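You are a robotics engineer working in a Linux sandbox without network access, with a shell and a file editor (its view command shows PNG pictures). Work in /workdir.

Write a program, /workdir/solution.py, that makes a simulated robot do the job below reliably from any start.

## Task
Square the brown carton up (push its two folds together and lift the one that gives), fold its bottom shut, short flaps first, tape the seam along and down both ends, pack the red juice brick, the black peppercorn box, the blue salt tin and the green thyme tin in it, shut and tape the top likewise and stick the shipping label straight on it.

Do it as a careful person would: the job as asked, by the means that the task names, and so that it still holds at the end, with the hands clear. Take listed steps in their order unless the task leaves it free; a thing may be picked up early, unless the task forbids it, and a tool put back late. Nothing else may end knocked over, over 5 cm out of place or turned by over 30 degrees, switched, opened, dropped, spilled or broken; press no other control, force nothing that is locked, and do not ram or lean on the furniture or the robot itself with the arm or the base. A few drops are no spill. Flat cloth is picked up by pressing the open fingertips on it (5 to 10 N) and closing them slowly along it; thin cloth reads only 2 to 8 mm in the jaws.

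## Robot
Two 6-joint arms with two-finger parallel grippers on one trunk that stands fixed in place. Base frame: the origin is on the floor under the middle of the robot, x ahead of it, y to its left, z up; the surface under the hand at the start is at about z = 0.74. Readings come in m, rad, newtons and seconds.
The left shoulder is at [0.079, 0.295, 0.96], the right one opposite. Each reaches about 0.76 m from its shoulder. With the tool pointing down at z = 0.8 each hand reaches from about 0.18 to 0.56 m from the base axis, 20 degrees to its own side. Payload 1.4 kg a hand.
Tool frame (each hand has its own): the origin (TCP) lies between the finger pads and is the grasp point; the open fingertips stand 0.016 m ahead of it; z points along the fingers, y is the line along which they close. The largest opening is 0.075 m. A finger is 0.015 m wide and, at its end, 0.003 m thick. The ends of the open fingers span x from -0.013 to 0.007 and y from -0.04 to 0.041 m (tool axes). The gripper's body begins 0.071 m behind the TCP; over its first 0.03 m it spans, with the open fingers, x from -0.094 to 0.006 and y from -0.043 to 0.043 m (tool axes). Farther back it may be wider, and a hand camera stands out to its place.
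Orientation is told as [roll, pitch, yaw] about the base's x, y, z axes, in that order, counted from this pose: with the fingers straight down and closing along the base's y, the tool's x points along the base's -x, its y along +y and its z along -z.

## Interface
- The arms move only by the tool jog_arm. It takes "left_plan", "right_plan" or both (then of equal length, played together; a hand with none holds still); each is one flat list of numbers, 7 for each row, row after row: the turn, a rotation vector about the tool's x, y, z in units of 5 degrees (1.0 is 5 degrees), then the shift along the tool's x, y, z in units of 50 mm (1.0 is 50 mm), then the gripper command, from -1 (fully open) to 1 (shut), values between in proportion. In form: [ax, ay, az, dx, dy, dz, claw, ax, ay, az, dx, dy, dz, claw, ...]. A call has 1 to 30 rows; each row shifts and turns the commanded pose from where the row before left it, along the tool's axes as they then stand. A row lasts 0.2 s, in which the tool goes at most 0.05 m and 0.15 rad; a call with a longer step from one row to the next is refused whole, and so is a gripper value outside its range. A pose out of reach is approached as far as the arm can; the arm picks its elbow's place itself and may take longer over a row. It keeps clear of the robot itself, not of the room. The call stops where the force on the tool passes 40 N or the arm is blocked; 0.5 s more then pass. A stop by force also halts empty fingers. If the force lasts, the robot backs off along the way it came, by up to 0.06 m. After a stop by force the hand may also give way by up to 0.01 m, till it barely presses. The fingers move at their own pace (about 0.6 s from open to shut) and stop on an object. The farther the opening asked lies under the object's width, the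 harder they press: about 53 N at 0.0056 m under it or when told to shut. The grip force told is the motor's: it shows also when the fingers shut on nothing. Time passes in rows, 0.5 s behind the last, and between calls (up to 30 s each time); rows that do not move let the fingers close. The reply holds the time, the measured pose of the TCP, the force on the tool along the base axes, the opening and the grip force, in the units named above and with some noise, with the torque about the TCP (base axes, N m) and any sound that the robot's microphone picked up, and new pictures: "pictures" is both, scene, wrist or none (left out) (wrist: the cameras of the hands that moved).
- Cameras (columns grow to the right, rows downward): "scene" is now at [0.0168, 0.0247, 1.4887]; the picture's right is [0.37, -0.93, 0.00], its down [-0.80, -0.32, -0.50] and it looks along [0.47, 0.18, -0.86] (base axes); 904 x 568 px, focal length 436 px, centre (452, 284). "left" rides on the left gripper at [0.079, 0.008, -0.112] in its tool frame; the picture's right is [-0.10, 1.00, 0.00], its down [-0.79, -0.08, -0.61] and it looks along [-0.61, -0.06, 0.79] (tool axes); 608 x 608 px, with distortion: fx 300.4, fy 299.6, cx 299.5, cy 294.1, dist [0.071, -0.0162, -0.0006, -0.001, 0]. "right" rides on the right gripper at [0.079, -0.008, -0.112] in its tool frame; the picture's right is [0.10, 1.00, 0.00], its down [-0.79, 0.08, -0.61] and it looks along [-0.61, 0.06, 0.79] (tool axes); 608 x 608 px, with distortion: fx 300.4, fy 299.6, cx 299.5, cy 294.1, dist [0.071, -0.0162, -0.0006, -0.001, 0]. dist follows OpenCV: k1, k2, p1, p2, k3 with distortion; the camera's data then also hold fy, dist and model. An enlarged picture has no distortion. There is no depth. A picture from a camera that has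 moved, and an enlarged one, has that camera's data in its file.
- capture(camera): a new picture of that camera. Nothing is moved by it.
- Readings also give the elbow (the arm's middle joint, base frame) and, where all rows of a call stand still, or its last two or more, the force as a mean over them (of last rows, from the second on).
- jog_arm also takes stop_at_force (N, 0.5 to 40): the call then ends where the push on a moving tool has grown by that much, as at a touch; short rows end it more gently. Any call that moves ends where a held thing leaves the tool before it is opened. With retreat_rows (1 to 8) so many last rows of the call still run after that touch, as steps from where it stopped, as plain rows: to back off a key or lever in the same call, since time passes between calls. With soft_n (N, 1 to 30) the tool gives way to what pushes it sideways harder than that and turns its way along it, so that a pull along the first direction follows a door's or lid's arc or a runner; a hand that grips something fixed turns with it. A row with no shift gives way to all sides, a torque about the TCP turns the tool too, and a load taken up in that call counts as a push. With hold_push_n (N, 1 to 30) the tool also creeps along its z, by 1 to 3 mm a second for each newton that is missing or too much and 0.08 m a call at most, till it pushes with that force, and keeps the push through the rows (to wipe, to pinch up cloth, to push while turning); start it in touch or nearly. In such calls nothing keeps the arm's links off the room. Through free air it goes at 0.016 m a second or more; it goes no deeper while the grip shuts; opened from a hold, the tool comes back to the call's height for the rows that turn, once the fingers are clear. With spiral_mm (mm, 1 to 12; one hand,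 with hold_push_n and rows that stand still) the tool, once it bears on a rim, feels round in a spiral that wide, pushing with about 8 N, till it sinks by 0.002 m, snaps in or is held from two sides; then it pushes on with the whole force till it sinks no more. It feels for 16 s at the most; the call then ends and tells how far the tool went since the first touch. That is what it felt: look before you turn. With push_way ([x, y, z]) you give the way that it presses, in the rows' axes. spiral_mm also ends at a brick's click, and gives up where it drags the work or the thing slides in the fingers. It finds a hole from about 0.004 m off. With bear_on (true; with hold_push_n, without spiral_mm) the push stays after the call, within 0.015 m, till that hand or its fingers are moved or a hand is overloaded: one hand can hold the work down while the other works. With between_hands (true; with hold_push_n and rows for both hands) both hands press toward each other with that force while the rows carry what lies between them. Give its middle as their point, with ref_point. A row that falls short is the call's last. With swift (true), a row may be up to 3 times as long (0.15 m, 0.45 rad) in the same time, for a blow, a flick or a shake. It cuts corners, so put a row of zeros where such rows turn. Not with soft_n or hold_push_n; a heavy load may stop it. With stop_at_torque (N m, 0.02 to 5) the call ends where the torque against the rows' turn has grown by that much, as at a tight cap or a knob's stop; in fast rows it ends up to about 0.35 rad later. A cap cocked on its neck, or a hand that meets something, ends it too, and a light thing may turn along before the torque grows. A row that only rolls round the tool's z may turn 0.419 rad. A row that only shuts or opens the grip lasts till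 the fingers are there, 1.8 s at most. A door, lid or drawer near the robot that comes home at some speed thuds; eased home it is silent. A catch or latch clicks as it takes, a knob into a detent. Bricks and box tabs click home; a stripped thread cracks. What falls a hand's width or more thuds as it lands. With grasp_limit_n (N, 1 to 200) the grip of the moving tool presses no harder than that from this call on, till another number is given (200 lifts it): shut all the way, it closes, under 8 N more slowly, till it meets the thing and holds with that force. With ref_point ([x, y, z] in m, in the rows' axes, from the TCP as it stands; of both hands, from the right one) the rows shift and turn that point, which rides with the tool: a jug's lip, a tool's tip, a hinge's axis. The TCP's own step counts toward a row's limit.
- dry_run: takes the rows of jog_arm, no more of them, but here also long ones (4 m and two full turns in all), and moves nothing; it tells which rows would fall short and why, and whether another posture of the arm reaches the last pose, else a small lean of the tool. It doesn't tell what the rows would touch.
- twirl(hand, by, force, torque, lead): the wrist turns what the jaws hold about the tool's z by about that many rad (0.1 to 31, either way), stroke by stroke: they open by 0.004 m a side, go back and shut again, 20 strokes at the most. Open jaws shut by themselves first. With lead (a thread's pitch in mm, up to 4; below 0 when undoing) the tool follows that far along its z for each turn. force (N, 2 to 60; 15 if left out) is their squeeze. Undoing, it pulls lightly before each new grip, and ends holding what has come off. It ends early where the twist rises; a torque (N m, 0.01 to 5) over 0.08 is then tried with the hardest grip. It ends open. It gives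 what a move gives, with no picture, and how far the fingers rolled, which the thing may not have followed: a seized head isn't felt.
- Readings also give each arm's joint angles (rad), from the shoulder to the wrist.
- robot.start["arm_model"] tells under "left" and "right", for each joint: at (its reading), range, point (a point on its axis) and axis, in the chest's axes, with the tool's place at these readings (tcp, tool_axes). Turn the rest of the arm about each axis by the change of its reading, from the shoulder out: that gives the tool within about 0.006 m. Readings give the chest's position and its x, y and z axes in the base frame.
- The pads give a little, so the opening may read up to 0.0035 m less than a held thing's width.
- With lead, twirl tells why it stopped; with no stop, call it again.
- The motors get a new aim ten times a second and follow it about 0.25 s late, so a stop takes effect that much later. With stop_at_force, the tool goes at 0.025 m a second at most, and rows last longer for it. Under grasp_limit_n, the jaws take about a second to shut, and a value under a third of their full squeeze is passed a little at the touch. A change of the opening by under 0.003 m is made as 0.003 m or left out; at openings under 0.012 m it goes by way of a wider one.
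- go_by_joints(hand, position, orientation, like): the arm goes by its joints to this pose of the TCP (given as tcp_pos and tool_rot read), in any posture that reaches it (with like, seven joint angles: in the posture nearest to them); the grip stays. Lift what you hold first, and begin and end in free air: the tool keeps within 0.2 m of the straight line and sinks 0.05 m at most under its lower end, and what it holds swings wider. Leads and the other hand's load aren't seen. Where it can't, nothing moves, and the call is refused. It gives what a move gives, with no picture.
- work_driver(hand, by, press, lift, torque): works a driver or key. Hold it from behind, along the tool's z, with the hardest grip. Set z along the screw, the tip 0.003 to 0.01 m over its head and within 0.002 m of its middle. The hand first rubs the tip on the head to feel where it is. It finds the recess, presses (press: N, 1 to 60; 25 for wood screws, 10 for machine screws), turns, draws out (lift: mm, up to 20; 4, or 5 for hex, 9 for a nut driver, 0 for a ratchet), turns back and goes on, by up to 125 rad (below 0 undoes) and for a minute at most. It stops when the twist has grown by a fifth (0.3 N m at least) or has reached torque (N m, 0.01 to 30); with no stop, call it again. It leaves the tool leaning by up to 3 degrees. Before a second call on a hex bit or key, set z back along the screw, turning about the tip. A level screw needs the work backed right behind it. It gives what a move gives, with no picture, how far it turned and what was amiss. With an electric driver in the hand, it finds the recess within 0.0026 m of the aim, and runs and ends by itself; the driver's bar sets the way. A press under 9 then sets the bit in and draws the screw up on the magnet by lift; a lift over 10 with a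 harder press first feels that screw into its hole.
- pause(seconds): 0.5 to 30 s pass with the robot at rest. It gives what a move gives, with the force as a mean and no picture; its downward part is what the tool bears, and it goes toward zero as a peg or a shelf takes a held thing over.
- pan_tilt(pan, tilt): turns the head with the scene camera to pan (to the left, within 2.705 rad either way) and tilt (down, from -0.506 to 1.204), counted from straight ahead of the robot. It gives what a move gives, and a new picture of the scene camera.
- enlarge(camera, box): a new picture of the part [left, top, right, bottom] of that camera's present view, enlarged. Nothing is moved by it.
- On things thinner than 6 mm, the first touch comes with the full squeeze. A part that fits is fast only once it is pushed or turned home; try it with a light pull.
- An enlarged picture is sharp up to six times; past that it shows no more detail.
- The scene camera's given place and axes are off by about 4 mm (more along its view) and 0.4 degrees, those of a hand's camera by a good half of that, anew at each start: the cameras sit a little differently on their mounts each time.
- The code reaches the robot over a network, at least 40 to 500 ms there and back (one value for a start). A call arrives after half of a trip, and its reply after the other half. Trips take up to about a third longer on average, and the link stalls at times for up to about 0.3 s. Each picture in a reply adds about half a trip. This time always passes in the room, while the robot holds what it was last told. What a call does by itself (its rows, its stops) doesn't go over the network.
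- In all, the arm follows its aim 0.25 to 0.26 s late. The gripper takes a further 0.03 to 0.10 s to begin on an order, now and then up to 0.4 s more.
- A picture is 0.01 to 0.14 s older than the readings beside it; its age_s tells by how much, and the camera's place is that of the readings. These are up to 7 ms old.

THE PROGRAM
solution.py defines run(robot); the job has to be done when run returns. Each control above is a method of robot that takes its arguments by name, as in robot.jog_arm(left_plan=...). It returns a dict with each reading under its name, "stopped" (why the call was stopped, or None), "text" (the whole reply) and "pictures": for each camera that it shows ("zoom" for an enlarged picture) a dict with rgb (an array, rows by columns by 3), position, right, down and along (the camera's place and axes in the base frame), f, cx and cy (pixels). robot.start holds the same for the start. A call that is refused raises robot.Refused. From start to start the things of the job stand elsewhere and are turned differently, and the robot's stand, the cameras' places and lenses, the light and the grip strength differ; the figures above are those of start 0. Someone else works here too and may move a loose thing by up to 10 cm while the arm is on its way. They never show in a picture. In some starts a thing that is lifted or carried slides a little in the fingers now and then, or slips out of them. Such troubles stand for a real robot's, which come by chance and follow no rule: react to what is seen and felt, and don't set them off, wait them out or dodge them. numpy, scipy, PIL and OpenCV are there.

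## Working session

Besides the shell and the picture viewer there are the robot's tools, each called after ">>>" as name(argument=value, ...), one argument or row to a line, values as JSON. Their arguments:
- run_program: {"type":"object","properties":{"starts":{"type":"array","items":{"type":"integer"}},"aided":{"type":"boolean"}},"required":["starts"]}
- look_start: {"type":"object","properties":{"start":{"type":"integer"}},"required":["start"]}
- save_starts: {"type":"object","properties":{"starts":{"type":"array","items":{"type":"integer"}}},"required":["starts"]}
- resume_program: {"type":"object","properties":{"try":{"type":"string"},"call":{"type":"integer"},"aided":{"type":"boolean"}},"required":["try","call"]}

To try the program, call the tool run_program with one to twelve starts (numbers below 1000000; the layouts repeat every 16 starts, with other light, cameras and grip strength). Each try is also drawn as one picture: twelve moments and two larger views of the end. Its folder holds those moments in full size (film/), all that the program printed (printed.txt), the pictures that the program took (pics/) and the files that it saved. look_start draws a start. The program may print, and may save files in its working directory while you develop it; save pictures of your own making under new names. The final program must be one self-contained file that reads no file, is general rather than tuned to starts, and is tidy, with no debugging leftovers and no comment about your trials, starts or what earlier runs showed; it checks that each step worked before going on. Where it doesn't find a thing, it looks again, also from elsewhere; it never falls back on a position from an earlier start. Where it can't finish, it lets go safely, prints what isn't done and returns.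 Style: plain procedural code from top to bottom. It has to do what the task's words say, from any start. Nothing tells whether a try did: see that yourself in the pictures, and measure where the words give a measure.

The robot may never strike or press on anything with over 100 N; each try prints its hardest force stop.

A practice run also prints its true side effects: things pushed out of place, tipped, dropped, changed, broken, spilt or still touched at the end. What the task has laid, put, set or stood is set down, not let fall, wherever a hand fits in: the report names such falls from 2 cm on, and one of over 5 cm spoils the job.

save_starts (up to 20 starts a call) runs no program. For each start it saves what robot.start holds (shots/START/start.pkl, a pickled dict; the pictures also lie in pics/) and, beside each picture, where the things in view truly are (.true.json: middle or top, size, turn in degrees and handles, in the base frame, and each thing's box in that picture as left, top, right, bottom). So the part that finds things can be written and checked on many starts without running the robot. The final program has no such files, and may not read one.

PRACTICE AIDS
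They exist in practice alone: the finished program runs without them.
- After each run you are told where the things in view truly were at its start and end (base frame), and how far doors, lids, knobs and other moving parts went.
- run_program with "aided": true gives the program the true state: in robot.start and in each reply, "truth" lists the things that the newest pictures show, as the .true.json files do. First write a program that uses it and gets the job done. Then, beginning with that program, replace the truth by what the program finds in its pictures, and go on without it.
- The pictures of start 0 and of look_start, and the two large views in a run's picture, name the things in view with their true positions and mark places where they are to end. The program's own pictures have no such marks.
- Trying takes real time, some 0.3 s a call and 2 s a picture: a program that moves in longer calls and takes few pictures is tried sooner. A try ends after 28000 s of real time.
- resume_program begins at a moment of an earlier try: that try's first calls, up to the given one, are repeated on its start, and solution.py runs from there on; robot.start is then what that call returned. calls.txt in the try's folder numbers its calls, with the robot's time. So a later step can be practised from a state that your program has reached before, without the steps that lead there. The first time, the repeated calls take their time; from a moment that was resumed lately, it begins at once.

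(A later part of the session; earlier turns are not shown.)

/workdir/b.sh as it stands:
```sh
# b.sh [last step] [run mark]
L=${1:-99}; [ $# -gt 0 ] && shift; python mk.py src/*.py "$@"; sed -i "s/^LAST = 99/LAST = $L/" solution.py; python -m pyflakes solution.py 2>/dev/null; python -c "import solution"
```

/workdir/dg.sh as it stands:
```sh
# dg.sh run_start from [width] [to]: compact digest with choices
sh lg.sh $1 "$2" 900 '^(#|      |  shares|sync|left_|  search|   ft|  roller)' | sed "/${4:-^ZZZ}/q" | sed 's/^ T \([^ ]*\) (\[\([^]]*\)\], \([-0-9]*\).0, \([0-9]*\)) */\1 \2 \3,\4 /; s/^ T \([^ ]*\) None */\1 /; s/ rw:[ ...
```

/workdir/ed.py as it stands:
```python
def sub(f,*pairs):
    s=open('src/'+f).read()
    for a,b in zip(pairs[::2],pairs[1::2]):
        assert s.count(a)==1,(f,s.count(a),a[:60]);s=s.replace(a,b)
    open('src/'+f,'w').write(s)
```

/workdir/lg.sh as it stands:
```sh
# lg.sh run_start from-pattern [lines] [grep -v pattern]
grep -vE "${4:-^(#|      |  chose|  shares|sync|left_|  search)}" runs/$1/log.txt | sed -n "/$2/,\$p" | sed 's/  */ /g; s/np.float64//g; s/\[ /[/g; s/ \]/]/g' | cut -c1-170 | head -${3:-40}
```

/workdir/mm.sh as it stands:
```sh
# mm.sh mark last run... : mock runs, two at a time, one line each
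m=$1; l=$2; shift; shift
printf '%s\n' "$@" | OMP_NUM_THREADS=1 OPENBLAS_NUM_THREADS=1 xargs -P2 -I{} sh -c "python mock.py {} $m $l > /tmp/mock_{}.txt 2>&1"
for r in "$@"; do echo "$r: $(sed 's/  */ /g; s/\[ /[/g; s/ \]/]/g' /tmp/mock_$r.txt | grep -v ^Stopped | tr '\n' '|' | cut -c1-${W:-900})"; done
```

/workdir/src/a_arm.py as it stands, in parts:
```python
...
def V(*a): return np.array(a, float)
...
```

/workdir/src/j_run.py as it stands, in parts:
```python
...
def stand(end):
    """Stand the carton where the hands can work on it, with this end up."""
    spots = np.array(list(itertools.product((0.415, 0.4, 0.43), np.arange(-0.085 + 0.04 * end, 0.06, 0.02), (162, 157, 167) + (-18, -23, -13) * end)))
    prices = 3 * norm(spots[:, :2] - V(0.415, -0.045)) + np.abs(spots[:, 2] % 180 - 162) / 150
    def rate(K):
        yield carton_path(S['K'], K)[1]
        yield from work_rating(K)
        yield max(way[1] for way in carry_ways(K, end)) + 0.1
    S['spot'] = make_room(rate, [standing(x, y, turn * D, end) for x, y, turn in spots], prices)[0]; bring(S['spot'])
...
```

```bash
cd /workdir && cat > /tmp/e.py <<'EOF'
from ed import sub
sub('j_run.py',"(0.415, 0.4, 0.43)","(0.42, 0.405, 0.435)","(162, 157, 167) + (-18, -23, -13) * end","(160, 155, 165) + (-20, -25, -15) * end","V(0.415, -0.045)","V(0.42, -0.045)","% 180 - 162)","% 180 - 160)")
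EOF
python /tmp/e.py; sh b.sh; time W=1100 sh mm.sh s1 99 091_start17 091_start21
```

```text
091_start17:  opening [0.42 -0.005] 24 1 []| gun spot [0.261 -0.427] 26 0.64 ready 0.7| opening spot [0.48 -0.03] 8 0.96| move left [0.42 -0.045 0.868] 160 1.0| low crease_flap [0.4]| low crease_flap [0.4]| tip [0.43 0.02] 1| move left [0.435 -0.025 0.795] 155 0.9| item red juice brick [0.348 0.388] [0.311 0.383] 22| item black peppercorn box [0.452 0.229] [0.336 0.383] 32|DONE [189s]|
091_start21:  opening [0.46 -0.08] 8 1 []| gun spot [0.202 -0.472] 8 0.99 ready 1.0| opening spot [0.46 -0.08] 8 1| move left [0.42 -0.045 0.868] 165 1.0| low crease_flap [0.4]| low crease_flap [0.4]| low tip_over [1.5, 0.4, 1.0]| tip [0.43 0.] 0.3925011045983858| move right [0.435 -0.045 0.795] 160 0.49| item red juice brick [0.267 0.156] [0.276 0.206] 0| low take_item [-0.3]| item blue salt tin [0.406 0.142] [0.376 0.331] 0| low take_item [0.0]| low crease_flap [0.4]|DONE [119s]|
real	3m9.254s
user	4m50.971s
sys	0m11.841s
```

>>> run_program(
  starts=[16,17,20,21,30],
  aided=true,
)

```text
start 16: the program ran to its end; ended at 825 s after 512 calls; force stops 0; side effects: none; picture: runs/094_start16/film.png
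truly, at the start (base frame, m): brown carton middle [0.449, -0.025, 0.742], turned -124.0 degrees; red juice brick middle [0.367, 0.168, 0.758], turned -97.0 degrees; brown carton inside top [0.41, 0.001, 0.818], turned -124.0 degrees; black peppercorn box middle [0.488, 0.368, 0.755], turned 29.0 degrees; blue salt tin middle [0.378, 0.344, 0.76], turned 135.0 degrees; green thyme tin middle [0.45, 0.18, 0.759], turned -50.0 degrees; shipping label middle [0.592, 0.208, 0.815], turned -95.0 degrees; brown carton back bottom flap middle [0.289, -0.098, 0.751], turned to 0.0 degrees (shut 90.0, open 0.0); brown carton right bottom flap middle [0.276, -0.125, 0.744], turned to -0.0 degrees (shut 90.0, open 0.0); brown carton front bottom flap middle [0.373, 0.026, 0.742], turned to 0.0 degrees (shut 90.0, open 0.0); brown carton left bottom flap middle [0.394, 0.049, 0.748], turned to 0.0 degrees (shut 90.0, open 0.0); brown carton back wall middle [0.365, -0.149, 0.751], turned to 178.0 degrees (shut 90.0, open 0.0); brown carton left wall middle [0.466, 0.0, 0.748], turned to 2.0 degrees (shut 90.0, open 0.0); brown carton back top flap middle [0.441, -0.2, 0.751], turned to 0.0 degrees (shut 90.0, open 0.0); brown carton front top flap middle [0.525, -0.076, 0.742], turned to 0.0 degrees (shut 90.0, open 0.0); brown carton left top flap middle [0.538, -0.049, 0.748], turned to 0.0 degrees (shut 90.0, open 0.0)
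truly, at the end (base frame, m): brown carton middle [0.413, -0.099, 0.869], turned -35.0 degrees; red juice brick middle [0.311, 0.231, 0.758], turned -15.0 degrees; brown carton inside top [0.457, -0.036, 0.916], turned -35.0 degrees; black peppercorn box middle [0.488, 0.368, 0.755], turned 29.0 degrees; blue salt tin middle [0.378, 0.344, 0.76], turned 135.0 degrees; green thyme tin middle [0.45, 0.18, 0.759], turned -50.0 degrees; shipping label middle [0.592, 0.208, 0.815], turned -95.0 degrees; brown carton front bottom flap middle [0.413, -0.1, 0.96], turned to -1.3 degrees (shut 90.0, open 0.0); brown carton right bottom flap middle [0.515, -0.076, 0.926], turned to 78.6 degrees (shut 90.0, open 0.0); purple shallot pot middle [0.3, -0.57, 0.76], turned 90.0 degrees; blue thyme pot middle [0.375, -0.57, 0.76], turned 90.0 degrees; brown carton left bottom flap middle [0.4, 0.004, 0.931], turned to 70.5 degrees (shut 90.0, open 0.0)
truly, parts that move: brown carton back bottom flap turns from 90 (shut) to 0 (open) degrees: 0 at the start, -87.3 to 55.7 on the way, 10.1 at the end; brown carton right bottom flap turns from 90 (shut) to 0 (open) degrees: -0 at the start, -0 to 97.3 on the way, 78.6 at the end; brown carton front bottom flap turns from 90 (shut) to 0 (open) degrees: 0 at the start, -2 to 0 on the way, -1.3 at the end; brown carton left bottom flap turns from 90 (shut) to 0 (open) degrees: 0 at the start, 0 to 104.7 on the way, 70.5 at the end; brown carton back wall turns from 90 (shut) to 0 (open) degrees: 178 at the start, 45 to 178 on the way, 90.8 at the end; brown carton left wall turns from 90 (shut) to 0 (open) degrees: 2 at the start, 2 to 135 on the way, 89.2 at the end; brown carton back top flap turns from 90 (shut) to 0 (open) degrees: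 0 at the start, -2.9 to 2.4 on the way, 1.6 at the end; brown carton front top flap turns from 90 (shut) to 0 (open) degrees: 0 at the start, -0.3 to 3.7 on the way, 0 at the end
Stopped, as stopped in row 3 (left hand): the arm was blocked (hand on something outside); the commanded pose is now the measured one. Not done: folding the bottom, taping the bottom, turning the carton over, packing, folding the top, taping the top, sticking the label on, putting the gun back.

start 17: the program ran to its end; ended at 994 s after 662 calls; force stops 0; side effects: none; picture: runs/094_start17/film.png
truly, at the start (base frame, m): brown carton middle [0.413, 0.04, 0.742], turned -105.0 degrees; red juice brick middle [0.348, 0.387, 0.758], turned 56.0 degrees; brown carton inside top [0.368, 0.053, 0.818], turned -105.0 degrees; black peppercorn box middle [0.453, 0.229, 0.755], turned -18.0 degrees; blue salt tin middle [0.536, 0.399, 0.76], turned -25.0 degrees; green thyme tin middle [0.343, 0.261, 0.759], turned 39.0 degrees; shipping label middle [0.557, 0.246, 0.815], turned -96.0 degrees; brown carton back bottom flap middle [0.286, -0.081, 0.751], turned to 0.0 degrees (shut 90.0, open 0.0); brown carton front bottom flap middle [0.325, 0.064, 0.742], turned to 0.0 degrees (shut 90.0, open 0.0); brown carton left bottom flap middle [0.337, 0.092, 0.748], turned to 0.0 degrees (shut 90.0, open 0.0); brown carton back wall middle [0.375, -0.104, 0.751], turned to 178.0 degrees (shut 90.0, open 0.0); brown carton left wall middle [0.421, 0.07, 0.748], turned to 2.0 degrees (shut 90.0, open 0.0); brown carton back top flap middle [0.463, -0.128, 0.751], turned to 0.0 degrees (shut 90.0, open 0.0); brown carton front top flap middle [0.502, 0.017, 0.742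], turned to 0.0 degrees (shut 90.0, open 0.0); brown carton left top flap middle [0.506, 0.047, 0.748], turned to 0.0 degrees (shut 90.0, open 0.0); label feeder middle [0.583, 0.244, 0.777], turned -96.0 degrees
truly, at the end (base frame, m): brown carton middle [0.364, -0.044, 0.869], turned -30.0 degrees; red juice brick middle [0.348, 0.387, 0.758], turned 56.0 degrees; brown carton inside top [0.402, 0.023, 0.916], turned -30.0 degrees; black peppercorn box middle [0.453, 0.229, 0.755], turned -18.0 degrees; blue salt tin middle [0.536, 0.399, 0.76], turned -25.0 degrees; green thyme tin middle [0.343, 0.261, 0.759], turned 39.0 degrees; shipping label middle [0.557, 0.246, 0.815], turned -96.0 degrees; brown carton back bottom flap middle [0.436, 0.087, 0.96], turned to 7.1 degrees (shut 90.0, open 0.0); brown carton left bottom flap middle [0.341, 0.059, 0.927], turned to 76.0 degrees (shut 90.0, open 0.0); brown carton front bottom flap middle [0.364, -0.043, 0.96], turned to 1.5 degrees (shut 90.0, open 0.0); red tape gun middle [0.257, -0.428, 0.769], turned 25.0 degrees; brown carton left wall middle [0.308, 0.077, 0.869], turned to 90.9 degrees (shut 90.0, open 0.0); brown carton back wall middle [0.438, 0.09, 0.869], turned to 89.1 degrees (shut 90.0, open 0.0); purple shallot pot middle [0.3, -0.52, 0.76], turned 90.0 degrees; blue thyme pot middle [0.375, -0.52, 0.76], turned 90.0 degrees
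truly, parts that move: brown carton back bottom flap turns from 90 (shut) to 0 (open) degrees: 0 at the start, -88.1 to 66.2 on the way, 7.1 at the end; brown carton front bottom flap turns from 90 (shut) to 0 (open) degrees: 0 at the start, -5.3 to 13.6 on the way, 1.5 at the end; brown carton left bottom flap turns from 90 (shut) to 0 (open) degrees: 0 at the start, -0.8 to 104.5 on the way, 76 at the end; brown carton back wall turns from 90 (shut) to 0 (open) degrees: 178 at the start, 45 to 178 on the way, 89.1 at the end; brown carton left wall turns from 90 (shut) to 0 (open) degrees: 2 at the start, 2 to 135 on the way, 90.9 at the end; brown carton back top flap turns from 90 (shut) to 0 (open) degrees: 0 at the start, -1.9 to 2.3 on the way, -1 at the end; brown carton front top flap turns from 90 (shut) to 0 (open) degrees: 0 at the start, -5.3 to 4.9 on the way, -1.4 at the end; brown carton left top flap turns from 90 (shut) to 0 (open) degrees: 0 at the start, -13.9 to 1 on the way, 1 at the end
Stopped, as out of reach. Not done: folding the bottom, taping the bottom, turning the carton over, packing, folding the top, taping the top, sticking the label on, putting the gun back.

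start 20: the program ran to its end; ended at 426 s after 299 calls; force stops 0; side effects: none; picture: runs/094_start20/film.png
truly, at the start (base frame, m): brown carton middle [0.459, 0.059, 0.742], turned -111.0 degrees; red juice brick middle [0.337, 0.388, 0.758], turned 155.0 degrees; brown carton inside top [0.415, 0.075, 0.818], turned -111.0 degrees; black peppercorn box middle [0.408, 0.307, 0.755], turned 179.0 degrees; blue salt tin middle [0.515, 0.23, 0.76], turned -92.0 degrees; green thyme tin middle [0.543, 0.374, 0.759], turned 81.0 degrees; shipping label middle [0.619, 0.225, 0.815], turned -108.0 degrees; brown carton back bottom flap middle [0.32, -0.049, 0.751], turned to 0.0 degrees (shut 90.0, open 0.0); brown carton back wall middle [0.406, -0.081, 0.751], turned to 178.0 degrees (shut 90.0, open 0.0); brown carton front bottom flap middle [0.374, 0.091, 0.742], turned to 0.0 degrees (shut 90.0, open 0.0); brown carton left bottom flap middle [0.389, 0.118, 0.748], turned to 0.0 degrees (shut 90.0, open 0.0); brown carton left wall middle [0.47, 0.087, 0.748], turned to 2.0 degrees (shut 90.0, open 0.0); brown carton back top flap middle [0.491, -0.114, 0.751], turned to 0.0 degrees (shut 90.0, open 0.0); brown carton front top flap middle [0.545, 0.026, 0.742], turned to 0.0 degrees (shut 90.0, open 0.0); brown carton left top flap middle [0.552, 0.055, 0.748], turned to 0.0 degrees (shut 90.0, open 0.0); red tape gun middle [0.481, -0.293, 0.769], turned 13.0 degrees
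truly, at the end (base frame, m): brown carton middle [0.473, 0.018, 0.742], turned -70.0 degrees; red juice brick middle [0.337, 0.388, 0.758], turned 155.0 degrees; brown carton inside top [0.428, 0.002, 0.819], turned -70.0 degrees; black peppercorn box middle [0.408, 0.307, 0.755], turned 179.0 degrees; blue salt tin middle [0.359, 0.205, 0.76], turned -110.0 degrees; green thyme tin middle [0.543, 0.374, 0.759], turned 81.0 degrees; shipping label middle [0.619, 0.225, 0.815], turned -108.0 degrees; red tape gun middle [0.305, -0.429, 0.769], turned 28.0 degrees; purple shallot pot middle [0.35, -0.52, 0.76], turned 90.0 degrees; blue thyme pot middle [0.425, -0.52, 0.76], turned 90.0 degrees; green chives pot middle [0.35, -0.595, 0.76], turned 90.0 degrees
truly, parts that move: brown carton back bottom flap turns from 90 (shut) to 0 (open) degrees: 0 at the start, -44.9 to 0.5 on the way, -13.6 at the end; brown carton back wall turns from 90 (shut) to 0 (open) degrees: 178 at the start, 176.4 to 178 on the way, 178 at the end; brown carton front bottom flap turns from 90 (shut) to 0 (open) degrees: 0 at the start, 0 to 0.4 on the way, 0.4 at the end; brown carton left bottom flap turns from 90 (shut) to 0 (open) degrees: 0 at the start, 0 to 0 on the way, -0 at the end; brown carton left wall turns from 90 (shut) to 0 (open) degrees: 2 at the start, 2 to 3.6 on the way, 2 at the end; brown carton back top flap turns from 90 (shut) to 0 (open) degrees: 0 at the start, -1.3 to 0 on the way, -0.7 at the end; brown carton front top flap turns from 90 (shut) to 0 (open) degrees: 0 at the start, 0 to 0.9 on the way, 0.9 at the end; brown carton left top flap turns from 90 (shut) to 0 (open) degrees: 0 at the start, -0.4 to 0.2 on the way, 0.2 at the end
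Stopped, as stopped in row 3 (right hand): the arm was blocked (hand on something outside); the commanded pose is now the measured one. Not done: squaring the carton up, standing it bottom up, folding the bottom, taping the bottom, turning the carton over, packing, folding the top, taping the top, sticking the label on, putting the gun back.

start 21: the program ran to its end; ended at 377 s after 226 calls; force stops 0; side effects: none; picture: runs/094_start21/film.png
truly, at the start (base frame, m): brown carton middle [0.355, 0.0, 0.742], turned -90.0 degrees; red juice brick middle [0.269, 0.156, 0.758], turned -179.0 degrees; brown carton inside top [0.308, 0.0, 0.818], turned -90.0 degrees; black peppercorn box middle [0.411, 0.278, 0.755], turned 103.0 degrees; blue salt tin middle [0.408, 0.142, 0.76], turned 12.0 degrees; green thyme tin middle [0.258, 0.366, 0.759], turned -17.0 degrees; shipping label middle [0.5, 0.2, 0.815], turned -90.0 degrees; brown carton front bottom flap middle [0.264, 0.0, 0.742], turned to 0.0 degrees (shut 90.0, open 0.0); brown carton left bottom flap middle [0.268, 0.03, 0.748], turned to 0.0 degrees (shut 90.0, open 0.0); brown carton back bottom flap middle [0.264, -0.15, 0.751], turned to 0.0 degrees (shut 90.0, open 0.0); brown carton left wall middle [0.355, 0.03, 0.748], turned to 2.0 degrees (shut 90.0, open 0.0); brown carton back wall middle [0.355, -0.15, 0.751], turned to 178.0 degrees (shut 90.0, open 0.0); brown carton left top flap middle [0.442, 0.03, 0.748], turned to 0.0 degrees (shut 90.0, open 0.0); brown carton front top flap middle [0.446, 0.0, 0.742], turned to 0.0 degrees (shut 90.0, open 0.0); brown carton back top flap middle [0.446, -0.15, 0.751], turned to 0.0 degrees (shut 90.0, open 0.0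); label feeder middle [0.526, 0.2, 0.777], turned -90.0 degrees
truly, at the end (base frame, m): brown carton middle [0.517, -0.079, 0.742], turned -86.0 degrees; red juice brick middle [0.269, 0.156, 0.758], turned -179.0 degrees; brown carton inside top [0.47, -0.083, 0.818], turned -86.0 degrees; black peppercorn box middle [0.411, 0.278, 0.755], turned 103.0 degrees; blue salt tin middle [0.408, 0.142, 0.76], turned 12.0 degrees; green thyme tin middle [0.258, 0.366, 0.759], turned -17.0 degrees; shipping label middle [0.5, 0.2, 0.815], turned -90.0 degrees; red tape gun middle [0.201, -0.474, 0.769], turned 8.0 degrees; brown carton back bottom flap middle [0.439, -0.235, 0.762], turned to -17.4 degrees (shut 90.0, open 0.0); blue thyme pot middle [0.325, -0.57, 0.76], turned 90.0 degrees; purple shallot pot middle [0.25, -0.57, 0.76], turned 90.0 degrees
truly, parts that move: brown carton front bottom flap turns from 90 (shut) to 0 (open) degrees: 0 at the start, 0 to 0 on the way, 0 at the end; brown carton left bottom flap turns from 90 (shut) to 0 (open) degrees: 0 at the start, 0 to 0 on the way, 0 at the end; brown carton back bottom flap turns from 90 (shut) to 0 (open) degrees: 0 at the start, -36.8 to 0.5 on the way, -17.4 at the end; brown carton left wall turns from 90 (shut) to 0 (open) degrees: 2 at the start, 2 to 2 on the way, 2 at the end; brown carton back wall turns from 90 (shut) to 0 (open) degrees: 178 at the start, 178 to 178 on the way, 178 at the end; brown carton left top flap turns from 90 (shut) to 0 (open) degrees: 0 at the start, -0.3 to 0 on the way, -0.3 at the end; brown carton front top flap turns from 90 (shut) to 0 (open) degrees: 0 at the start, 0 to 0.7 on the way, 0.7 at the end; brown carton back top flap turns from 90 (shut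) to 0 (open) degrees: 0 at the start, -0.9 to 0 on the way, -0.9 at the end
Stopped, as the hands cannot reach that. Not done: squaring the carton up, standing it bottom up, folding the bottom, taping the bottom, turning the carton over, packing, folding the top, taping the top, sticking the label on, putting the gun back.

start 30: the program ran to its end; ended at 493 s after 260 calls; force stops 0; side effects: kit carton on the floor; picture: runs/094_start30/film.png
truly, at the start (base frame, m): brown carton middle [0.507, 0.003, 0.742], turned -91.0 degrees; red juice brick middle [0.378, 0.316, 0.758], turned 0.0 degrees; brown carton inside top [0.46, 0.004, 0.818], turned -91.0 degrees; black peppercorn box middle [0.57, 0.316, 0.755], turned -2.0 degrees; blue salt tin middle [0.445, 0.172, 0.76], turned -84.0 degrees; green thyme tin middle [0.563, 0.22, 0.759], turned -60.0 degrees; shipping label middle [0.651, 0.18, 0.815], turned -87.0 degrees; brown carton front bottom flap middle [0.416, 0.005, 0.742], turned to 0.0 degrees (shut 90.0, open 0.0); brown carton back bottom flap middle [0.414, -0.145, 0.751], turned to 0.0 degrees (shut 90.0, open 0.0); brown carton left bottom flap middle [0.42, 0.035, 0.748], turned to 0.0 degrees (shut 90.0, open 0.0); brown carton right bottom flap middle [0.418, -0.176, 0.744], turned to -0.0 degrees (shut 90.0, open 0.0); brown carton left wall middle [0.508, 0.034, 0.748], turned to 2.0 degrees (shut 90.0, open 0.0); brown carton back wall middle [0.506, -0.146, 0.751], turned to 178.0 degrees (shut 90.0, open 0.0); brown carton left top flap middle [0.595, 0.033, 0.748], turned to 0.0 degrees (shut 90.0, open 0.0); label feeder middle [0.677, 0.182, 0.777], turned -87.0 degrees; brown carton front top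 flap middle [0.599, 0.002, 0.742], turned to 0.0 degrees (shut 90.0, open 0.0)
truly, at the end (base frame, m): brown carton middle [0.259, 0.201, 0.03], turned -84.0 degrees; red juice brick middle [0.378, 0.316, 0.758], turned 0.0 degrees; black peppercorn box middle [0.57, 0.316, 0.755], turned -2.0 degrees; blue salt tin middle [0.444, 0.172, 0.76], turned -84.0 degrees; green thyme tin middle [0.563, 0.22, 0.759], turned -60.0 degrees; shipping label middle [0.651, 0.18, 0.815], turned -87.0 degrees; red tape gun middle [0.354, -0.476, 0.769], turned 27.0 degrees; purple shallot pot middle [0.4, -0.57, 0.76], turned 90.0 degrees
truly, parts that move: brown carton front bottom flap turns from 90 (shut) to 0 (open) degrees: 0 at the start, -1.3 to 0.4 on the way, 0.4 at the end; brown carton back bottom flap turns from 90 (shut) to 0 (open) degrees: 0 at the start, -87.7 to 0.5 on the way, -49.2 at the end; brown carton left bottom flap turns from 90 (shut) to 0 (open) degrees: 0 at the start, 0 to 1 on the way, 1 at the end; brown carton right bottom flap turns from 90 (shut) to 0 (open) degrees: -0 at the start, -0.1 to 7.8 on the way, 0.1 at the end; brown carton left wall turns from 90 (shut) to 0 (open) degrees: 2 at the start, 2 to 135 on the way, 102.3 at the end; brown carton back wall turns from 90 (shut) to 0 (open) degrees: 178 at the start, 45 to 178 on the way, 87 at the end; brown carton left top flap turns from 90 (shut) to 0 (open) degrees: 0 at the start, -0.2 to 5 on the way, 1.3 at the end; brown carton front top flap turns from 90 (shut) to 0 (open) degrees: 0 at the start, 0 to 4.4 on the way, 4.4 at the end
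Stopped, as the flap is not in the hand. Not done: standing it bottom up, folding the bottom, taping the bottom, turning the carton over, packing, folding the top, taping the top, sticking the label on, putting the gun back.
```

```bash
cd /workdir && sh dg.sh 094_start30 'BEGIN squaring' 2300; echo; sh dg.sh 094_start20 'BEGIN squaring' 2600; echo;  sh dg.sh 094_start21 'BEGIN squaring' 2000
```

```text
BEGIN squaring the carton up 108 188| M .96 K [.506 -.07 .747] 89.3 skew 2.3 [[1,1,1,-1],[0,0,0,0]]|STEP open_carton 110 188| opening spot [.48 -.03] 8 1| chose right [-1,0,126,48] .015 {}| chose left [-.07,26,-60,180] .02 {}| chose left [-.108,-.07,48,0,90] .008 {}| chose left [45,-60,-120,0] .0067 {'blue salt tin': (.007,1)}| chose right [array([-.09,-.21,.]),0,40] .015 {}| chose left [array([. ,.065,.]),14,-40] .015 {}|dragged .48,-.024,.742 -82,0 | M .98 K [.491 -.097 .746] 98.5 skew 2.2 [[1,1,1,-2],[1,0,0,0]]| chose right [-1,-12,114,48] .015 {}| chose left [-.07,26,-60,180] .02 {}| chose left [-.108,-.07,48,0,90] .008 {}| chose left [45,-60,-120,-.06] .008 {}| chose right [-1,-12,114,48] .015 {}| chose left [-.07,26,-60,180] .02 {}| chose left [-.108,-.07,48,0,90] .008 {}| chose left [45,-60,-120,-.06] .008 {}|edge .481,-.024,.742 -81,0 | error [.0036 . -.0002]|flap .481,-.024,.742 -81,0 b:-4 r:4|flap .482,-.024,.742 -80,0 b:-14|flap .485,-.023,.742 -79,0 b:-28|flap .486,-.022,.742 -77,0 b:-43|flap .486,-.021,.742 -77,0 b:-37|pinched .491,-.021,.748 -76,2 b:-36|pinned .501,-.026,.745 -79,2 b:-83|back .502,-.026,.742 -79,0 b:-85 lw:56| M .88 K [.513 -.07 .818] 97.3 skew 92.4 [[-1,1,-44,1],[1,1,0,1]]|MARK s3 205|BEGIN standing it bottom up 205 377|STEP <lambda> 205 377| chose left [1,75,.05,-1] -1.0243 {'reach': (-.24,10,[-.8,.9,.2,1.8,.1,-.3]),'table': (-.049,0),'plate':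 (-.046,0),'mast': (-.046,0),'c| chose right [1,75,0,1] -1.0321 {'reach': (-.32,0,[1.3,1.5,1.8,-1.9,-1.4,-1.7]),'table': (-.05,0),'plate': (-.038,0),'mast': (-.038,0),'carto| chose left [1,60,.05,1] .0029 {'reach': (.03,10,[-.2,.4,1.4,1.5,-.5,-1.3])}| chose right [-1,90,.025,1] -1.0397 {'reach': (-.4,0,[1.2,1.0,2.4,-1.9,-1.1,-.1]),'table': (-.055,1),'plate': (-.047,0),'mast': (-.047,0),'| chose left [-1,45,0,1] .012 {}| chose right [-1,15,.025,-1] -1.1277 {'reach': (-1.28,5,[1.1,1.4,.3,2.8,-1.1,-.2]),'table': (.008,10),'plate': (.008,10),'mast': (.008,10),| chose left [-1,60,.05,-1] -1.0918 {'reach': (-.92,6,[-.7,1.0,.2,1.7,-.0,-1.4]),'carton': (-.001,8)}| chose right [1,90,0,1] -1.1225 {'reach': (-1.23,0,[.6,1.9,2.4,-2.8,-.5,3.1]),'table': (-.072,0),'plate': (-.056,0),'mast': (-.056,0),'carto| move left [.435 .035 .869] 155 .73|down .406,-.023,.865 -25,75 b:-67 btf:-2 lw:88| M .16 K [.435


BEGIN squaring the carton up 107 147| M .96 K [.431 -.011 .746] 68.9 skew 1.7 [[0,0,1,0],[0,0,0,0]]|STEP open_carton 109 147| opening spot [.46 -.005] 16 1| chose right [-1,0,126,48] -.0423 {'table': (-.042,1),'plate': (-.042,1),'mast': (-.042,1),'carton': (-.042,1),'leaflet': (-.042,1),'label': | chose left [-.1,12,-60,180] .02 {}| chose left [-.098,-.064,42,-24,90] .0064 {'table': (.006,0),'plate': (.006,0),'mast': (.006,0),'carton': (.006,0),'leaflet': (.006,0),'la| chose left [45,-60,-120,-.06] .0058 {'blue salt tin': (.006,1)}| chose right [array([-.09,-.21,.]),0,40] .015 {}| chose left [array([. ,.065,.]),0,-40] .015 {}|dragged .45,-.001,.742 -72,0 | M .97 K [.472 -.073 .746] 107.5 skew 1.7 [[0,0,1,0],[0,-1,0,0]]| chose right [-1,-12,102,48] .0125 {'table': (.013,1),'plate': (.013,1),'mast': (.013,1),'carton': (.013,1),'leaflet': (.013,1),'label': ((.| chose left [-.1,26,-60,180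] .02 {}| chose left [-.108,-.07,42,-12,90] .008 {}| chose left [45,-90,-90,-.03] .008 {}| chose right [-1,-12,102,48] .0125 {'table': (.013,1),'plate': (.013,1),'mast': (.013,1),'carton': (.013,1),'leaflet': (.013,1),'label': ((.| chose left [-.1,26,-60,180] .02 {}| chose left [-.108,-.07,42,-12,90] .008 {}| chose left [45,-90,-90,-.03] .008 {}|edge .45,-.001,.742 -73,0 | error [.0078 . .0005]|flap .45,-.001,.742 -73,0 b:-3|flap .451,.0,.742 -71,0 b:-13|!! None|!! None|TROUBLE out of reach| chose left [1,0] .005 {}| chose right [1,0] .005 {}|l| M .96 K [.474 -.072 .746] 110.2 skew 1.9 [[1,0,-5,0],[1,-1,0,0]]|STEP open_carton 154 220| opening spot [.448 -.001] 20 1| chose right [-1,-12,102,48] .015 {}| chose left [-.1,26,-60,180] .02 {}| chose left [-.098,-.064,42,-24,90] .008 {}| chose left [45,-90,-90,-.03] .008 {}| chose right [-1,-12,102,48] .015 {}| chose left [-.1,26,-60,180] .02 {}| chose left [-.098,-.064,42,-24,90] .008 {}| chose left [45,-90,-90,-.03] .008 {}|edge .45,-.001,.742 -70,0 b:-7| error [.0095 . -.0007]|flap .45,-.001,.742 -70,0 b:-7 r:5|flap .45,-.001,.742 -69,0 b:-9 r:9|flap .445,.0,.742 -64,0 b:-34|!! None|TROUBLE out of reach| chose left [1,0] .005 {}| chose right [1,0] .005 {}|lef| M .96 K [.478 -.067 .746] 116.6 skew 1.8 [[1,-1,-14,0],[1,-1,0,0]]|STEP open_carton 187 265|STEP carry_item 187 265| at blue .82 [.513 .229 .76] 1 err [-2 -1 0] 0| chose left [0] .008 {}| item blue salt tin [.513 .229] [.362 .205] 22| chose left [0] .008 {}| at blue .66 [.516 .23 .76] 6 err [1 0 0] 0| at blue .72 [.358 .204 .76] -18 err [-1 -1 0] 0| opening spot [.444 .] 27 1| chose right [-1,0,90,48] .015 {}| chose left [-.1,26,-60,180] .02 {}| chose left [-.098,-.07,48,-


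BEGIN squaring the carton up 112 177| M .98 K [.354 -.074 .746] 90.1 skew 2.0 [[1,1,2,1],[0,0,0,0]]|STEP open_carton 114 177| opening spot [.46 -.08] 8 1| chose right [-1,-12,90,48] -.0678 {'reach': (.1,3,[1.1,.2,3.0,-.4,-.7,-.7]),'table': (-.068,1),'plate': (-.068,1),'mast': (-.068,1),'ca| chose left [-.1,12,-60,180] .02 {}| chose left [-.098,-.07,42,12,90] -.0464 {'table': (-.046,1),'plate': (-.046,1),'mast': (-.046,1),'carton': (-.046,1),'leaflet': (-.046,1),| chose left [50,-90,-120,-.03] .0026 {'carton': (.003,1),'red juice brick': (.004,1),'blue salt tin': (.007,1)}| chose right [array([-.09,-.21,.]),0,40] .015 {}| chose left [array([. ,.065,.]),14,-40] .015 {}|dragged .462,-.081,.742 -83,0 | M .96 K [.47 -.155 .746] 97.5 skew 2.0 [[1,1,2,1],[1,-1,0,0]]| chose right [1,36,102,48] .015 {}| chose left [-.07,26,-60,90] .02 {}| chose left [-.108,-.07,42,-12,90] .008 {}| chose left [45,-60,-120,-.06] .008 {}| chose right [1,36,102,48] .015 {}| chose left [-.07,26,-60,90] .02 {}| chose left [-.108,-.07,42,-12,90] .008 {}| chose left [45,-60,-120,-.06] .008 {}|edge .462,-.081,.742 -82,0 | error [.0007 . -.0065]|flap .462,-.081,.742 -81,0 b:-5|flap .463,-.08,.742 -79,0 b:-13|flap .465,-.079,.742 -78,0 b:-26|flap .466,-.077,.742 -77,0 b:-36|flap .466,-.077,.742 -77,0 b:-32|pinched .477,-.077,.751 -78,3 b:-33|!! stopped in row 4 (right hand): the held thing left the tool||pinned .517,-.079,.742 -86,0 b:-17|back .517,-.079,.742 -86,0 b:-17|| M .94 K [.522 -.152 .746] 94.4 skew 2.0 [[0,1,-17,0],[1,-1,0,0]]|STEP open_carton 211 351| opening spot [.46 -.08] 8 1| chose right [1,0,102,48] .0148 {'reach': (.15,11,[.4,.7,1.2,1.2,.2,1.9])}| chose left [-.07,26,-30,-90] .006 {'reach': (.06,0,[-.8,1.3,.6,.9,.2,-1.8])}| chose left [-.098,-.07,48,-24,90] .008 {}| chose left [45,-75,-120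,-.06] .0037 {'carton': (.005,1),'label': (.005,1),'blue salt tin': (.004,1)}| chose left [-1,105,0,1] -.068 {'reach': (.04,0,[-1.2,1.5,1.7,-1.5,1.0,-1.6]),'table': (-.068,10),'plate': (-.068,10),'mas
```

```bash
cd /workdir && f() { sed 's/  */ /g; s/\[ /[/g; s/ \]/]/g; s/\([ ,[(-]\)0\./\1./g' | cut -c1-${1:-150}; }; grep -A16 "move left" runs/094_start30/log.txt | head -17 | f; grep -h "T down" runs/09[124]*/log.txt | f 70 | tr '\n' '|'; echo; grep -B7 -m1 "^!! None" runs/094_start20/log.txt | f 260; grep -B3 -A3 "left the tool" runs/094_start21/log.txt | head -9| f 170; grep -A7 "T pinched" runs/094_start21/log.txt | f 100
```

```text
 move left [.435 .035 .869] 155 .73
#206 t=413.2 l p=[.3844 .0266 .961] F=[4.7 -3.4 -3.3] o=0.0453
#207 t=415.1 l p=[.4118 .0003 .9259] F=[2.8 -1.8 -1.7] o=0.0453
#208 t=416.3 l p=[.4154 -.0036 .93] F=[2.9 -1.9 -1.8] o=0.0453
#209 t=417.4 l p=[.4166 -.004 .9303] F=[1.9 -1.1 -1.2] o=0.0453
#210 t=418.9 l p=[.4166 -.0041 .9302] F=[1.9 -1.1 -1.2] o=0.0027
#211 t=423.1 l p=[.4138 .164 .991] F=[-.1 -.7 -1.9] o=0.0027
#212 t=424.6 l p=[.4114 .161 .986] F=[2.9 -3.2 -6.3] o=0.0027
#213 t=425.9 l p=[.4105 .1594 .9833] F=[4.1 -2.8 -10.] o=0.0027
#214 t=427.1 l p=[.4107 .1598 .983] F=[4.1 -2.1 -10.5] o=0.0027
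#215 t=428.3 l p=[.4131 .1658 .9659] F=[1.9 -.8 -6.6] o=0.0301
 T down ([.406, -.023, .865], -25.0, 75) bbf:-67 btf:-2 lw:88 rw:88
 l [.413 .166 .966] [1.9 -.8 -6.6] r [.317 -.373 1.134] [-.5 -. .6]
#216 t=430.2 l p=[.385 .2037 .9744] F=[-1.5 3.2 2.4] o=0.0298
#217 t=433.1 l p=[.2228 .3527 1.225] F=[.5 -2.3 .1] o=0.0298
 shares [.02 .]
 == measured .16 front wall err [188. -244. 36.] K [.435 .035 .869] long axis 155.0 skew 92.4 [[-1, 1, -44, 1], [1, 1, 0, 1]]
 T down ([.36, -.118, .869], -18.0, 90) bbf:-46 lw:83 rw:83| T down ([.373, -.074, .869], -23.0, 90) bbf:-45 lw:81 rw:81| T down ([.447, .027, .795], -18.0, 90) bbf:90 fbf:90 lbf:90 lw:90 rw:| T down ([.374, -.115, .869], -18.0, 90) bbf:-46 lw:79 rw:79| T down ([.363, -.078, .869], -18.0, 90) bbf:-46 lw:82 rw:82| T down ([.381, -.114, .869], -18.0, 90) bbf:-45 lw:82 rw:82| T down ([.394, -.099, .869], -18.0, 90) bbf:-44 lw:83 rw:83| T down ([.401, -.116, .795], 157.0, 90) bbf:90 fbf:90 lbf:90 lw:90| T down ([.44, -.048, .742], -65.0, 0) bbf:-50 lw:84 rw:84| T down ([.372, -.036, .869], -23.0, 90) bbf:-51 lw:81 rw:81| T down ([.431, .026, .795], -13.0, 90) lbf:90 lw:90 rw:90| T down ([.481, -.079, .742], -90.0, 0) bbf:-50 lw:86 rw:86| T down ([.378, -.137, .869], -23.0, 90) bbf:-51 lw:86 rw:86| T down ([.382, -.14, .869], -23.0, 90) bbf:28 fbf:20 lbf:84 lw:90 rbf| T down ([.401, .068, .742], -58.0, 0) bbf:-50 lw:78 rw:78| T down ([.379, -.073, .869], -23.0, 90) bbf:-52 lw:87 rw:87| T down ([.382, -.119, .869], -18.0, 90) bbf:-51 lw:87 rw:87| T down ([.39, -.121, .869], -18.0, 90) bbf:43 lbf:84 lw:88 rbf:88 rw:| T down ([.395, -.099, .869], -18.0, 90) bbf:-50 lw:87 rw:87| T down ([.4, -.154, .795], 157.0, 90) bbf:90 fbf:90 lbf:90 lw:90| T down ([.36, -.053, .869], -25.0, 90) bbf:-46 lw:87 rw:87| T down ([.395, -.12, .869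], -20.0, 90) bbf:-46 lw:91 rw:91| T down ([.396, -.121, .869], -20.0, 90) bbf:12 lbf:87 lw:92 rbf:66 rw| T down ([.393, -.119, .869], -20.0, 90) bbf:12 lbf:87 lw:92 rbf:66 rw| T down ([.392, -.121, .869], -20.0, 90) bbf:12 lbf:87 lw:92 rbf:66 rw| T down ([.397, -.118, .869], -20.0, 90) bbf:10 lbf:82 lw:91 rbf:67 rw| T down ([.395, -.118, .869], -20.0, 90) bbf:10 lbf:82 lw:91 rbf:67 rw| T down ([.394, -.119, .869], -16.0, 90) bbf:9 lbf:79 lw:91 rbf:67 rw:| T down ([.389, -.116, .869], -16.0, 90) bbf:6 lbf:67 lw:90 rbf:63 rw:| T down ([.393, -.121, .869], -17.0, 90) bbf:6 lbf:66 lw:90 rbf:63 rw:| T down ([.394, -.12, .869], -16.0, 90) bbf:6 lbf:65 lw:90 rbf:63 rw:9| T down ([.406, -.023, .865], -25.0, 75) bbf:-67 btf:-2 lw:88 rw:88| T down ([.219, .171, .411], -92.0, 43) bbf:-49|
 T flap ([.45, -.001, .742], -73.0, 0) bbf:-3
 l [-.019 -.094 .01] [.5 -.9 -15.1] r [-.107 -.202 .025] [2.8 -.1 1.2]
#141 t=202.6 r p=[.4098 -.2271 .7734] F=[3.1 1.1 2.4] o=0.0400
#142 t=203.7 r p=[.4157 -.2279 .7788] F=[2.7 2.3 4.] o=0.0404
 T flap ([.451, .0, .742], -71.0, 0) bbf:-13
 l [-.017 -.094 .011] [.2 -.8 -14.9] r [-.1 -.206 .039] [3.2 1.3 4.]
#143 t=204.9 r p=[.4231 -.2256 .7929] F=[2.1 2.9 4.4] o=0.0404 right hand out of reach, approached as far as the arm can: row 3 (row 3: the arm would meet the other arm; short by .003 m and .0 rad)
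!! None
#160 t=252.8 r p=[.4037 -.2847 .7797] F=[-3.7 -2.2 -1.5] o=0.0046
 T turn ([.486, -.084, .745], -80.0, 2) bbf:-32
 l [-.176 .04 .113] [-1.7 .6 2.4] r [-.091 -.197 .04] [-4. -1.7 -1.5]
#161 t=254.9 r p=[.399 -.2881 .778] F=[-.2 -.2 -.5] o=0.0000 stopped in row 4 (right hand): the held thing left the tool; the commanded pose is now the measured one
!! stopped in row 4 (right hand): the held thing left the tool; the commanded pose is now the measured one
 ft [.8, .4, -.5] [-.4, .3, -.9]
#162 t=255.8 r p=[.3985 -.2881 .778] F=[. . -.5] o=0.0000
 T turn ([.517, -.079, .742], -86.0, 0) bbf:-17
 T pinched ([.477, -.077, .751], -78.0, 3) bbf:-33
 l [-.176 .039 .113] [-1.5 .5 2.2] r [-.087 -.192 .051] [1.8 .4 -1.1]
#160 t=252.8 r p=[.4037 -.2847 .7797] F=[-3.7 -2.2 -1.5] o=0.0046
 T turn ([.486, -.084, .745], -80.0, 2) bbf:-32
 l [-.176 .04 .113] [-1.7 .6 2.4] r [-.091 -.197 .04] [-4. -1.7 -1.5]
#161 t=254.9 r p=[.399 -.2881 .778] F=[-.2 -.2 -.5] o=0.0000 stopped in row 4 (right hand): the held
!! stopped in row 4 (right hand): the held thing left the tool; the commanded pose is now the measur
 ft [.8, .4, -.5] [-.4, .3, -.9]
```

```bash
cd /workdir && cat > st1.py <<'EOF'
import glob,re,sys
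for f in sorted(glob.glob('runs/%s*/log.txt'%sys.argv[1])):
    t=open(f).read()
    for k,b in enumerate(t.split('STEP open_carton')[1:]):
        b=b.split('MARK s3')[0]
        if 'T slide' not in b: continue
        pre=b.split('T slide')[0]
        o=re.findall(r'chose right \[(-?1, [-\d]+, \d+, \d+)\]',pre)[-1]; l=re.findall(r'chose left \[(-0.\d+, \d+, -\d+, -?\d+)\]',pre)[-1]
        T=lambda tag:[(float(m[0]),float(m[1]),int(float(m[2])),int((re.findall(r'bbf:(-?\d+)',m[3])+[0])[0])) for m in re.findall(r'T %s \(\[([-\d.]+), ([-\d.]+), [\d.]+\], ([-\d.]+), \d+\)(.*)'%tag,b)]
        e,fl,p,pin=T('edge'),T('flap'),T('pinched'),T('pinned'); er=re.findall(r'error \[(.*)\]',b)
        s='%s %s R%s L%s'%(f[5:8],f[14:16],o.replace(' ',''),l.replace(' ',''))
        if e and fl: s+=' e%s max%d dyaw%d dx%d'%([round(float(x)*1e3) for x in er[0].split()][::2],min(x[3] for x in fl),fl[-1][2]-e[0][2],(fl[-1][0]-e[0][0])*1e3)
        if p and fl: s+=' P%d dx%d'%(p[0][3],(p[0][0]-fl[-1][0])*1e3)
        if pin: s+=' pin%d dyaw%d'%(pin[0][3],pin[0][2]-e[0][2])
        print(s,*[x[:34].replace('stopped in row','') for x in re.findall('TROUBLE (.*)',b)[:1]])
EOF
python st1.py '09[1-4]'
```

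```text
091 16 R1,24,114,48 L-0.085,26,-60,90 e[2, 1] max-38 dyaw4 dx3 P-36 dx5 pin-81 dyaw4
091 17 R-1,0,114,42 L-0.085,26,-60,180 e[5, -1] max-41 dyaw3 dx1 P-32 dx11 pin-85 dyaw3
091 20 R1,0,90,42 L-0.1,20,-60,180 e[8, 1] max-42 dyaw3 dx1 P-36 dx10 pin-86 dyaw2 out of reach
091 21 R1,0,102,42 L-0.07,26,-60,90 e[4, -5] max-38 dyaw3 dx5 P-35 dx9 pin-84 dyaw2
091 22 R-1,0,126,48 L-0.1,20,-60,180 e[7, 1] max-41 dyaw2 dx1 P-33 dx8 pin-83 dyaw2 out of reach
091 30 R1,0,90,48 L-0.085,26,-60,90 e[7, 1] max-37 dyaw4 dx3 P-35 dx9 pin-85 dyaw3
092 16 R-1,0,90,42 L-0.07,26,-60,-135 e[6, -1] max-39 dyaw3 dx5 P-35 dx8 pin-83 dyaw4 the walls do not give
092 17 R-1,-12,102,42 L-0.085,26,-60,180 e[5, -2] max-42 dyaw5 dx1 P-33 dx2  8 (right hand): the
092 17 R-1,0,114,42 L-0.07,26,-90,135 e[6, -1] max-41 dyaw1 dx2 P-33 dx13 pin-86 dyaw0 the walls do not give
092 20 R1,12,90,48 L-0.1,20,-60,180 e[7, 1] max-42 dyaw4 dx1 P-37 dx7 pin-87 dyaw2 the walls do not give
092 21 R1,36,114,42 L-0.07,26,-60,90 e[3, -4] max-13 dyaw1 dx1 the flap is not in the hand
092 21 R1,12,102,42 L-0.07,26,-60,90 e[5, -4] max-25 dyaw4 dx5 the flap is not in the hand
092 21 R1,0,90,48 L-0.07,26,-60,-90 e[6, -3] max-39 dyaw1 dx1 P-35 dx9 pin-87 dyaw0 the walls do not give
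092 30 R1,0,90,48 L-0.085,26,-60,90 e[9, 0] max-38 dyaw2 dx5 P-36 dx8 pin-86 dyaw2 the walls do not give
094 16 R1,12,114,48 L-0.07,26,-60,90 e[6, -1] max-40 dyaw6 dx7 P-37 dx4 pin-80 dyaw4
094 17 R-1,-12,114,48 L-0.1,26,-60,180 e[6, -2] max-43 dyaw6 dx1 P-33 dx9  8 (right hand): the
094 17 R-1,-12,114,48 L-0.07,26,-60,-90 e[7, -3] max-42 dyaw2 dx3 P-36 dx8  8 (right hand): the
094 17 R-1,0,114,48 L-0.07,26,-60,-90 e[4, 0] max-42 dyaw0 dx1 P-33 dx12 pin-86 dyaw0
094 20 R-1,-12,102,48 L-0.1,26,-60,180 e[8, 0] max-13 dyaw2 dx1 out of reach
094 20 R-1,-12,102,48 L-0.1,26,-60,180 e[10, -1] max-34 dyaw6 dx-5 out of reach
094 20 R-1,0,90,48 L-0.1,26,-60,180 e[10, 0] max-42 dyaw3 dx-2 P-36 dx3  8 (right hand): the
094 20 R-1,0,114,48 L-0.1,26,-60,180 e[10, 0] max-11 dyaw0 dx0  3 (right hand): the
094 21 R1,36,102,48 L-0.07,26,-60,90 e[1, -6] max-36 dyaw5 dx4 P-33 dx10 pin-17 dyaw-4
094 30 R-1,-12,114,48 L-0.07,26,-60,180 e[4, 0] max-43 dyaw4 dx5 P-36 dx5 pin-83 dyaw2
```

```bash
cd /workdir && f() { sed 's/  */ /g; s/\[ /[/g; s/ \]/]/g; s/\([ ,[(-]\)0\./\1./g; s/; the commanded.*//' | cut -c1-${1:-150}; }; grep -B17 -A1 -m1 "^!! stopped" runs/094_start17/log.txt | f 120;  grep -B8 -m1 "^!! stopped" runs/094_start20/log.txt | f 120
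```

```text
!! None
 ft [.9, .0, 13.2] [-5.5, -2.7, -4.8]
 T flap ([.473, -.024, .742], -83.0, 0) bbf:-43
 l [-.012 -.097 .011] [-.3 -.3 -14.1] r [-.075 -.209 .071] [2.8 2.6 2.4]
#149 t=226.1 r p=[.4067 -.2342 .8095] F=[4.1 3. .9] o=0.0403
#150 t=227.1 r p=[.4026 -.2316 .8039] F=[3.6 2.9 -.6] o=0.0400
 T flap ([.472, -.023, .742], -82.0, 0) bbf:-38
 l [-.011 -.097 .011] [-.3 -.3 -14.1] r [-.076 -.204 .064] [3.8 2.7 -.6]
#151 t=229.5 r p=[.4086 -.2194 .7924] F=[1.4 1.9 .8] o=0.0400
#152 t=230.3 r p=[.4052 -.2222 .791] F=[2.5 1.4 -1.] o=0.0400
#153 t=231.6 r p=[.4015 -.2228 .7883] F=[4.4 2. -2.9] o=0.0029
#154 t=233.4 l p=[.4716 -.1285 .7618] F=[.2 -.9 -2.5] o=0.0400
#155 t=234.6 l p=[.4674 -.1231 .7866] F=[-1.2 .7 3.5] o=0.0400
#156 t=237.1 l p=[.3011 .0107 .8551] F=[-1. -.3 2.3] o=0.0000
 T pinched ([.481, -.024, .754], -81.0, 5) bbf:-33 lw:2 rw:2
 l [-.181 .045 .115] [-1. -.2 2.3] r [-.083 -.194 .057] [4.6 2.3 -4.5]
#157 t=239.8 r p=[.4297 -.2252 .8063] F=[-8.7 -.7 -4.4] o=0.0029 stopped in row 8 (right hand): the arm was blocked
!! stopped in row 8 (right hand): the arm was blocked
 ft [-.2, .2, -.6] [-.2, .9, -1.8]
#234 t=326.9 r p=[.4673 -.2181 .789] F=[7.4 3.1 -5.2] o=0.0400
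#235 t=328.1 r p=[.4691 -.2166 .7905] F=[6.4 2.5 -5.] o=0.0028
#236 t=329.7 l p=[.4826 -.0918 .7581] F=[. -1. -2.] o=0.0400
#237 t=330.9 l p=[.4777 -.0877 .7844] F=[-1.5 .6 4.] o=0.0400
#238 t=333.5 l p=[.2757 -.0188 .8481] F=[-.5 -.7 1.5] o=0.0000
 T pinched ([.447, .009, .754], -56.0, 5) bbf:-36 lw:3 rw:3
 l [-.172 .059 .108] [-.8 -.4 1.5] r [-.08 -.203 .057] [3.9 -.3 -3.4]
#239 t=336.2 r p=[.5008 -.2019 .8115] F=[-11.3 -2.4 -1.9] o=0.0028 stopped in row 8 (right hand): the arm was blocked
!! stopped in row 8 (right hand): the arm was blocked
```

```bash
cd /workdir && ls runs/094_start17 | head -20 | tr '\n' ' '; sed -n 155,158p runs/094_start17/calls.txt | cut -c1-300; grep -c "" runs/094_start17/calls.txt; grep -h "^!! stopped" runs/09[0-4]*/log.txt | sed 's/row [0-9]*//; s/; the comm.*//' | sort | uniq -c
```

```text
calls.txt film film.png fit_018_carton.jpg fit_049_carton.jpg fit_050_carton.jpg fit_081_carton.jpg fit_093_gun.jpg fit_109_gun.jpg fit_110.jpg fit_123.jpg fit_168.jpg fit_181.jpg fit_225.jpg fit_238.jpg fit_319.jpg fit_333.jpg fit_350.jpg fit_367.jpg fit_408.jpg 155 234.6 s jog_arm
156 237.1 s jog_arm
157 239.8 s jog_arm
158 240.6 s go_by_joints
662
      3 !! stopped in  (left hand): the arm was blocked (hand on something outside)
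      3 !! stopped in  (left hand): the held thing left the tool
      4 !! stopped in  (right hand): the arm was blocked
      1 !! stopped in  (right hand): the arm was blocked (hand on something outside)
     13 !! stopped in  (right hand): the force on the tool passed its limit at 40 N (the readings are from after the stop)
      6 !! stopped in  (right hand): the held thing left the tool
```

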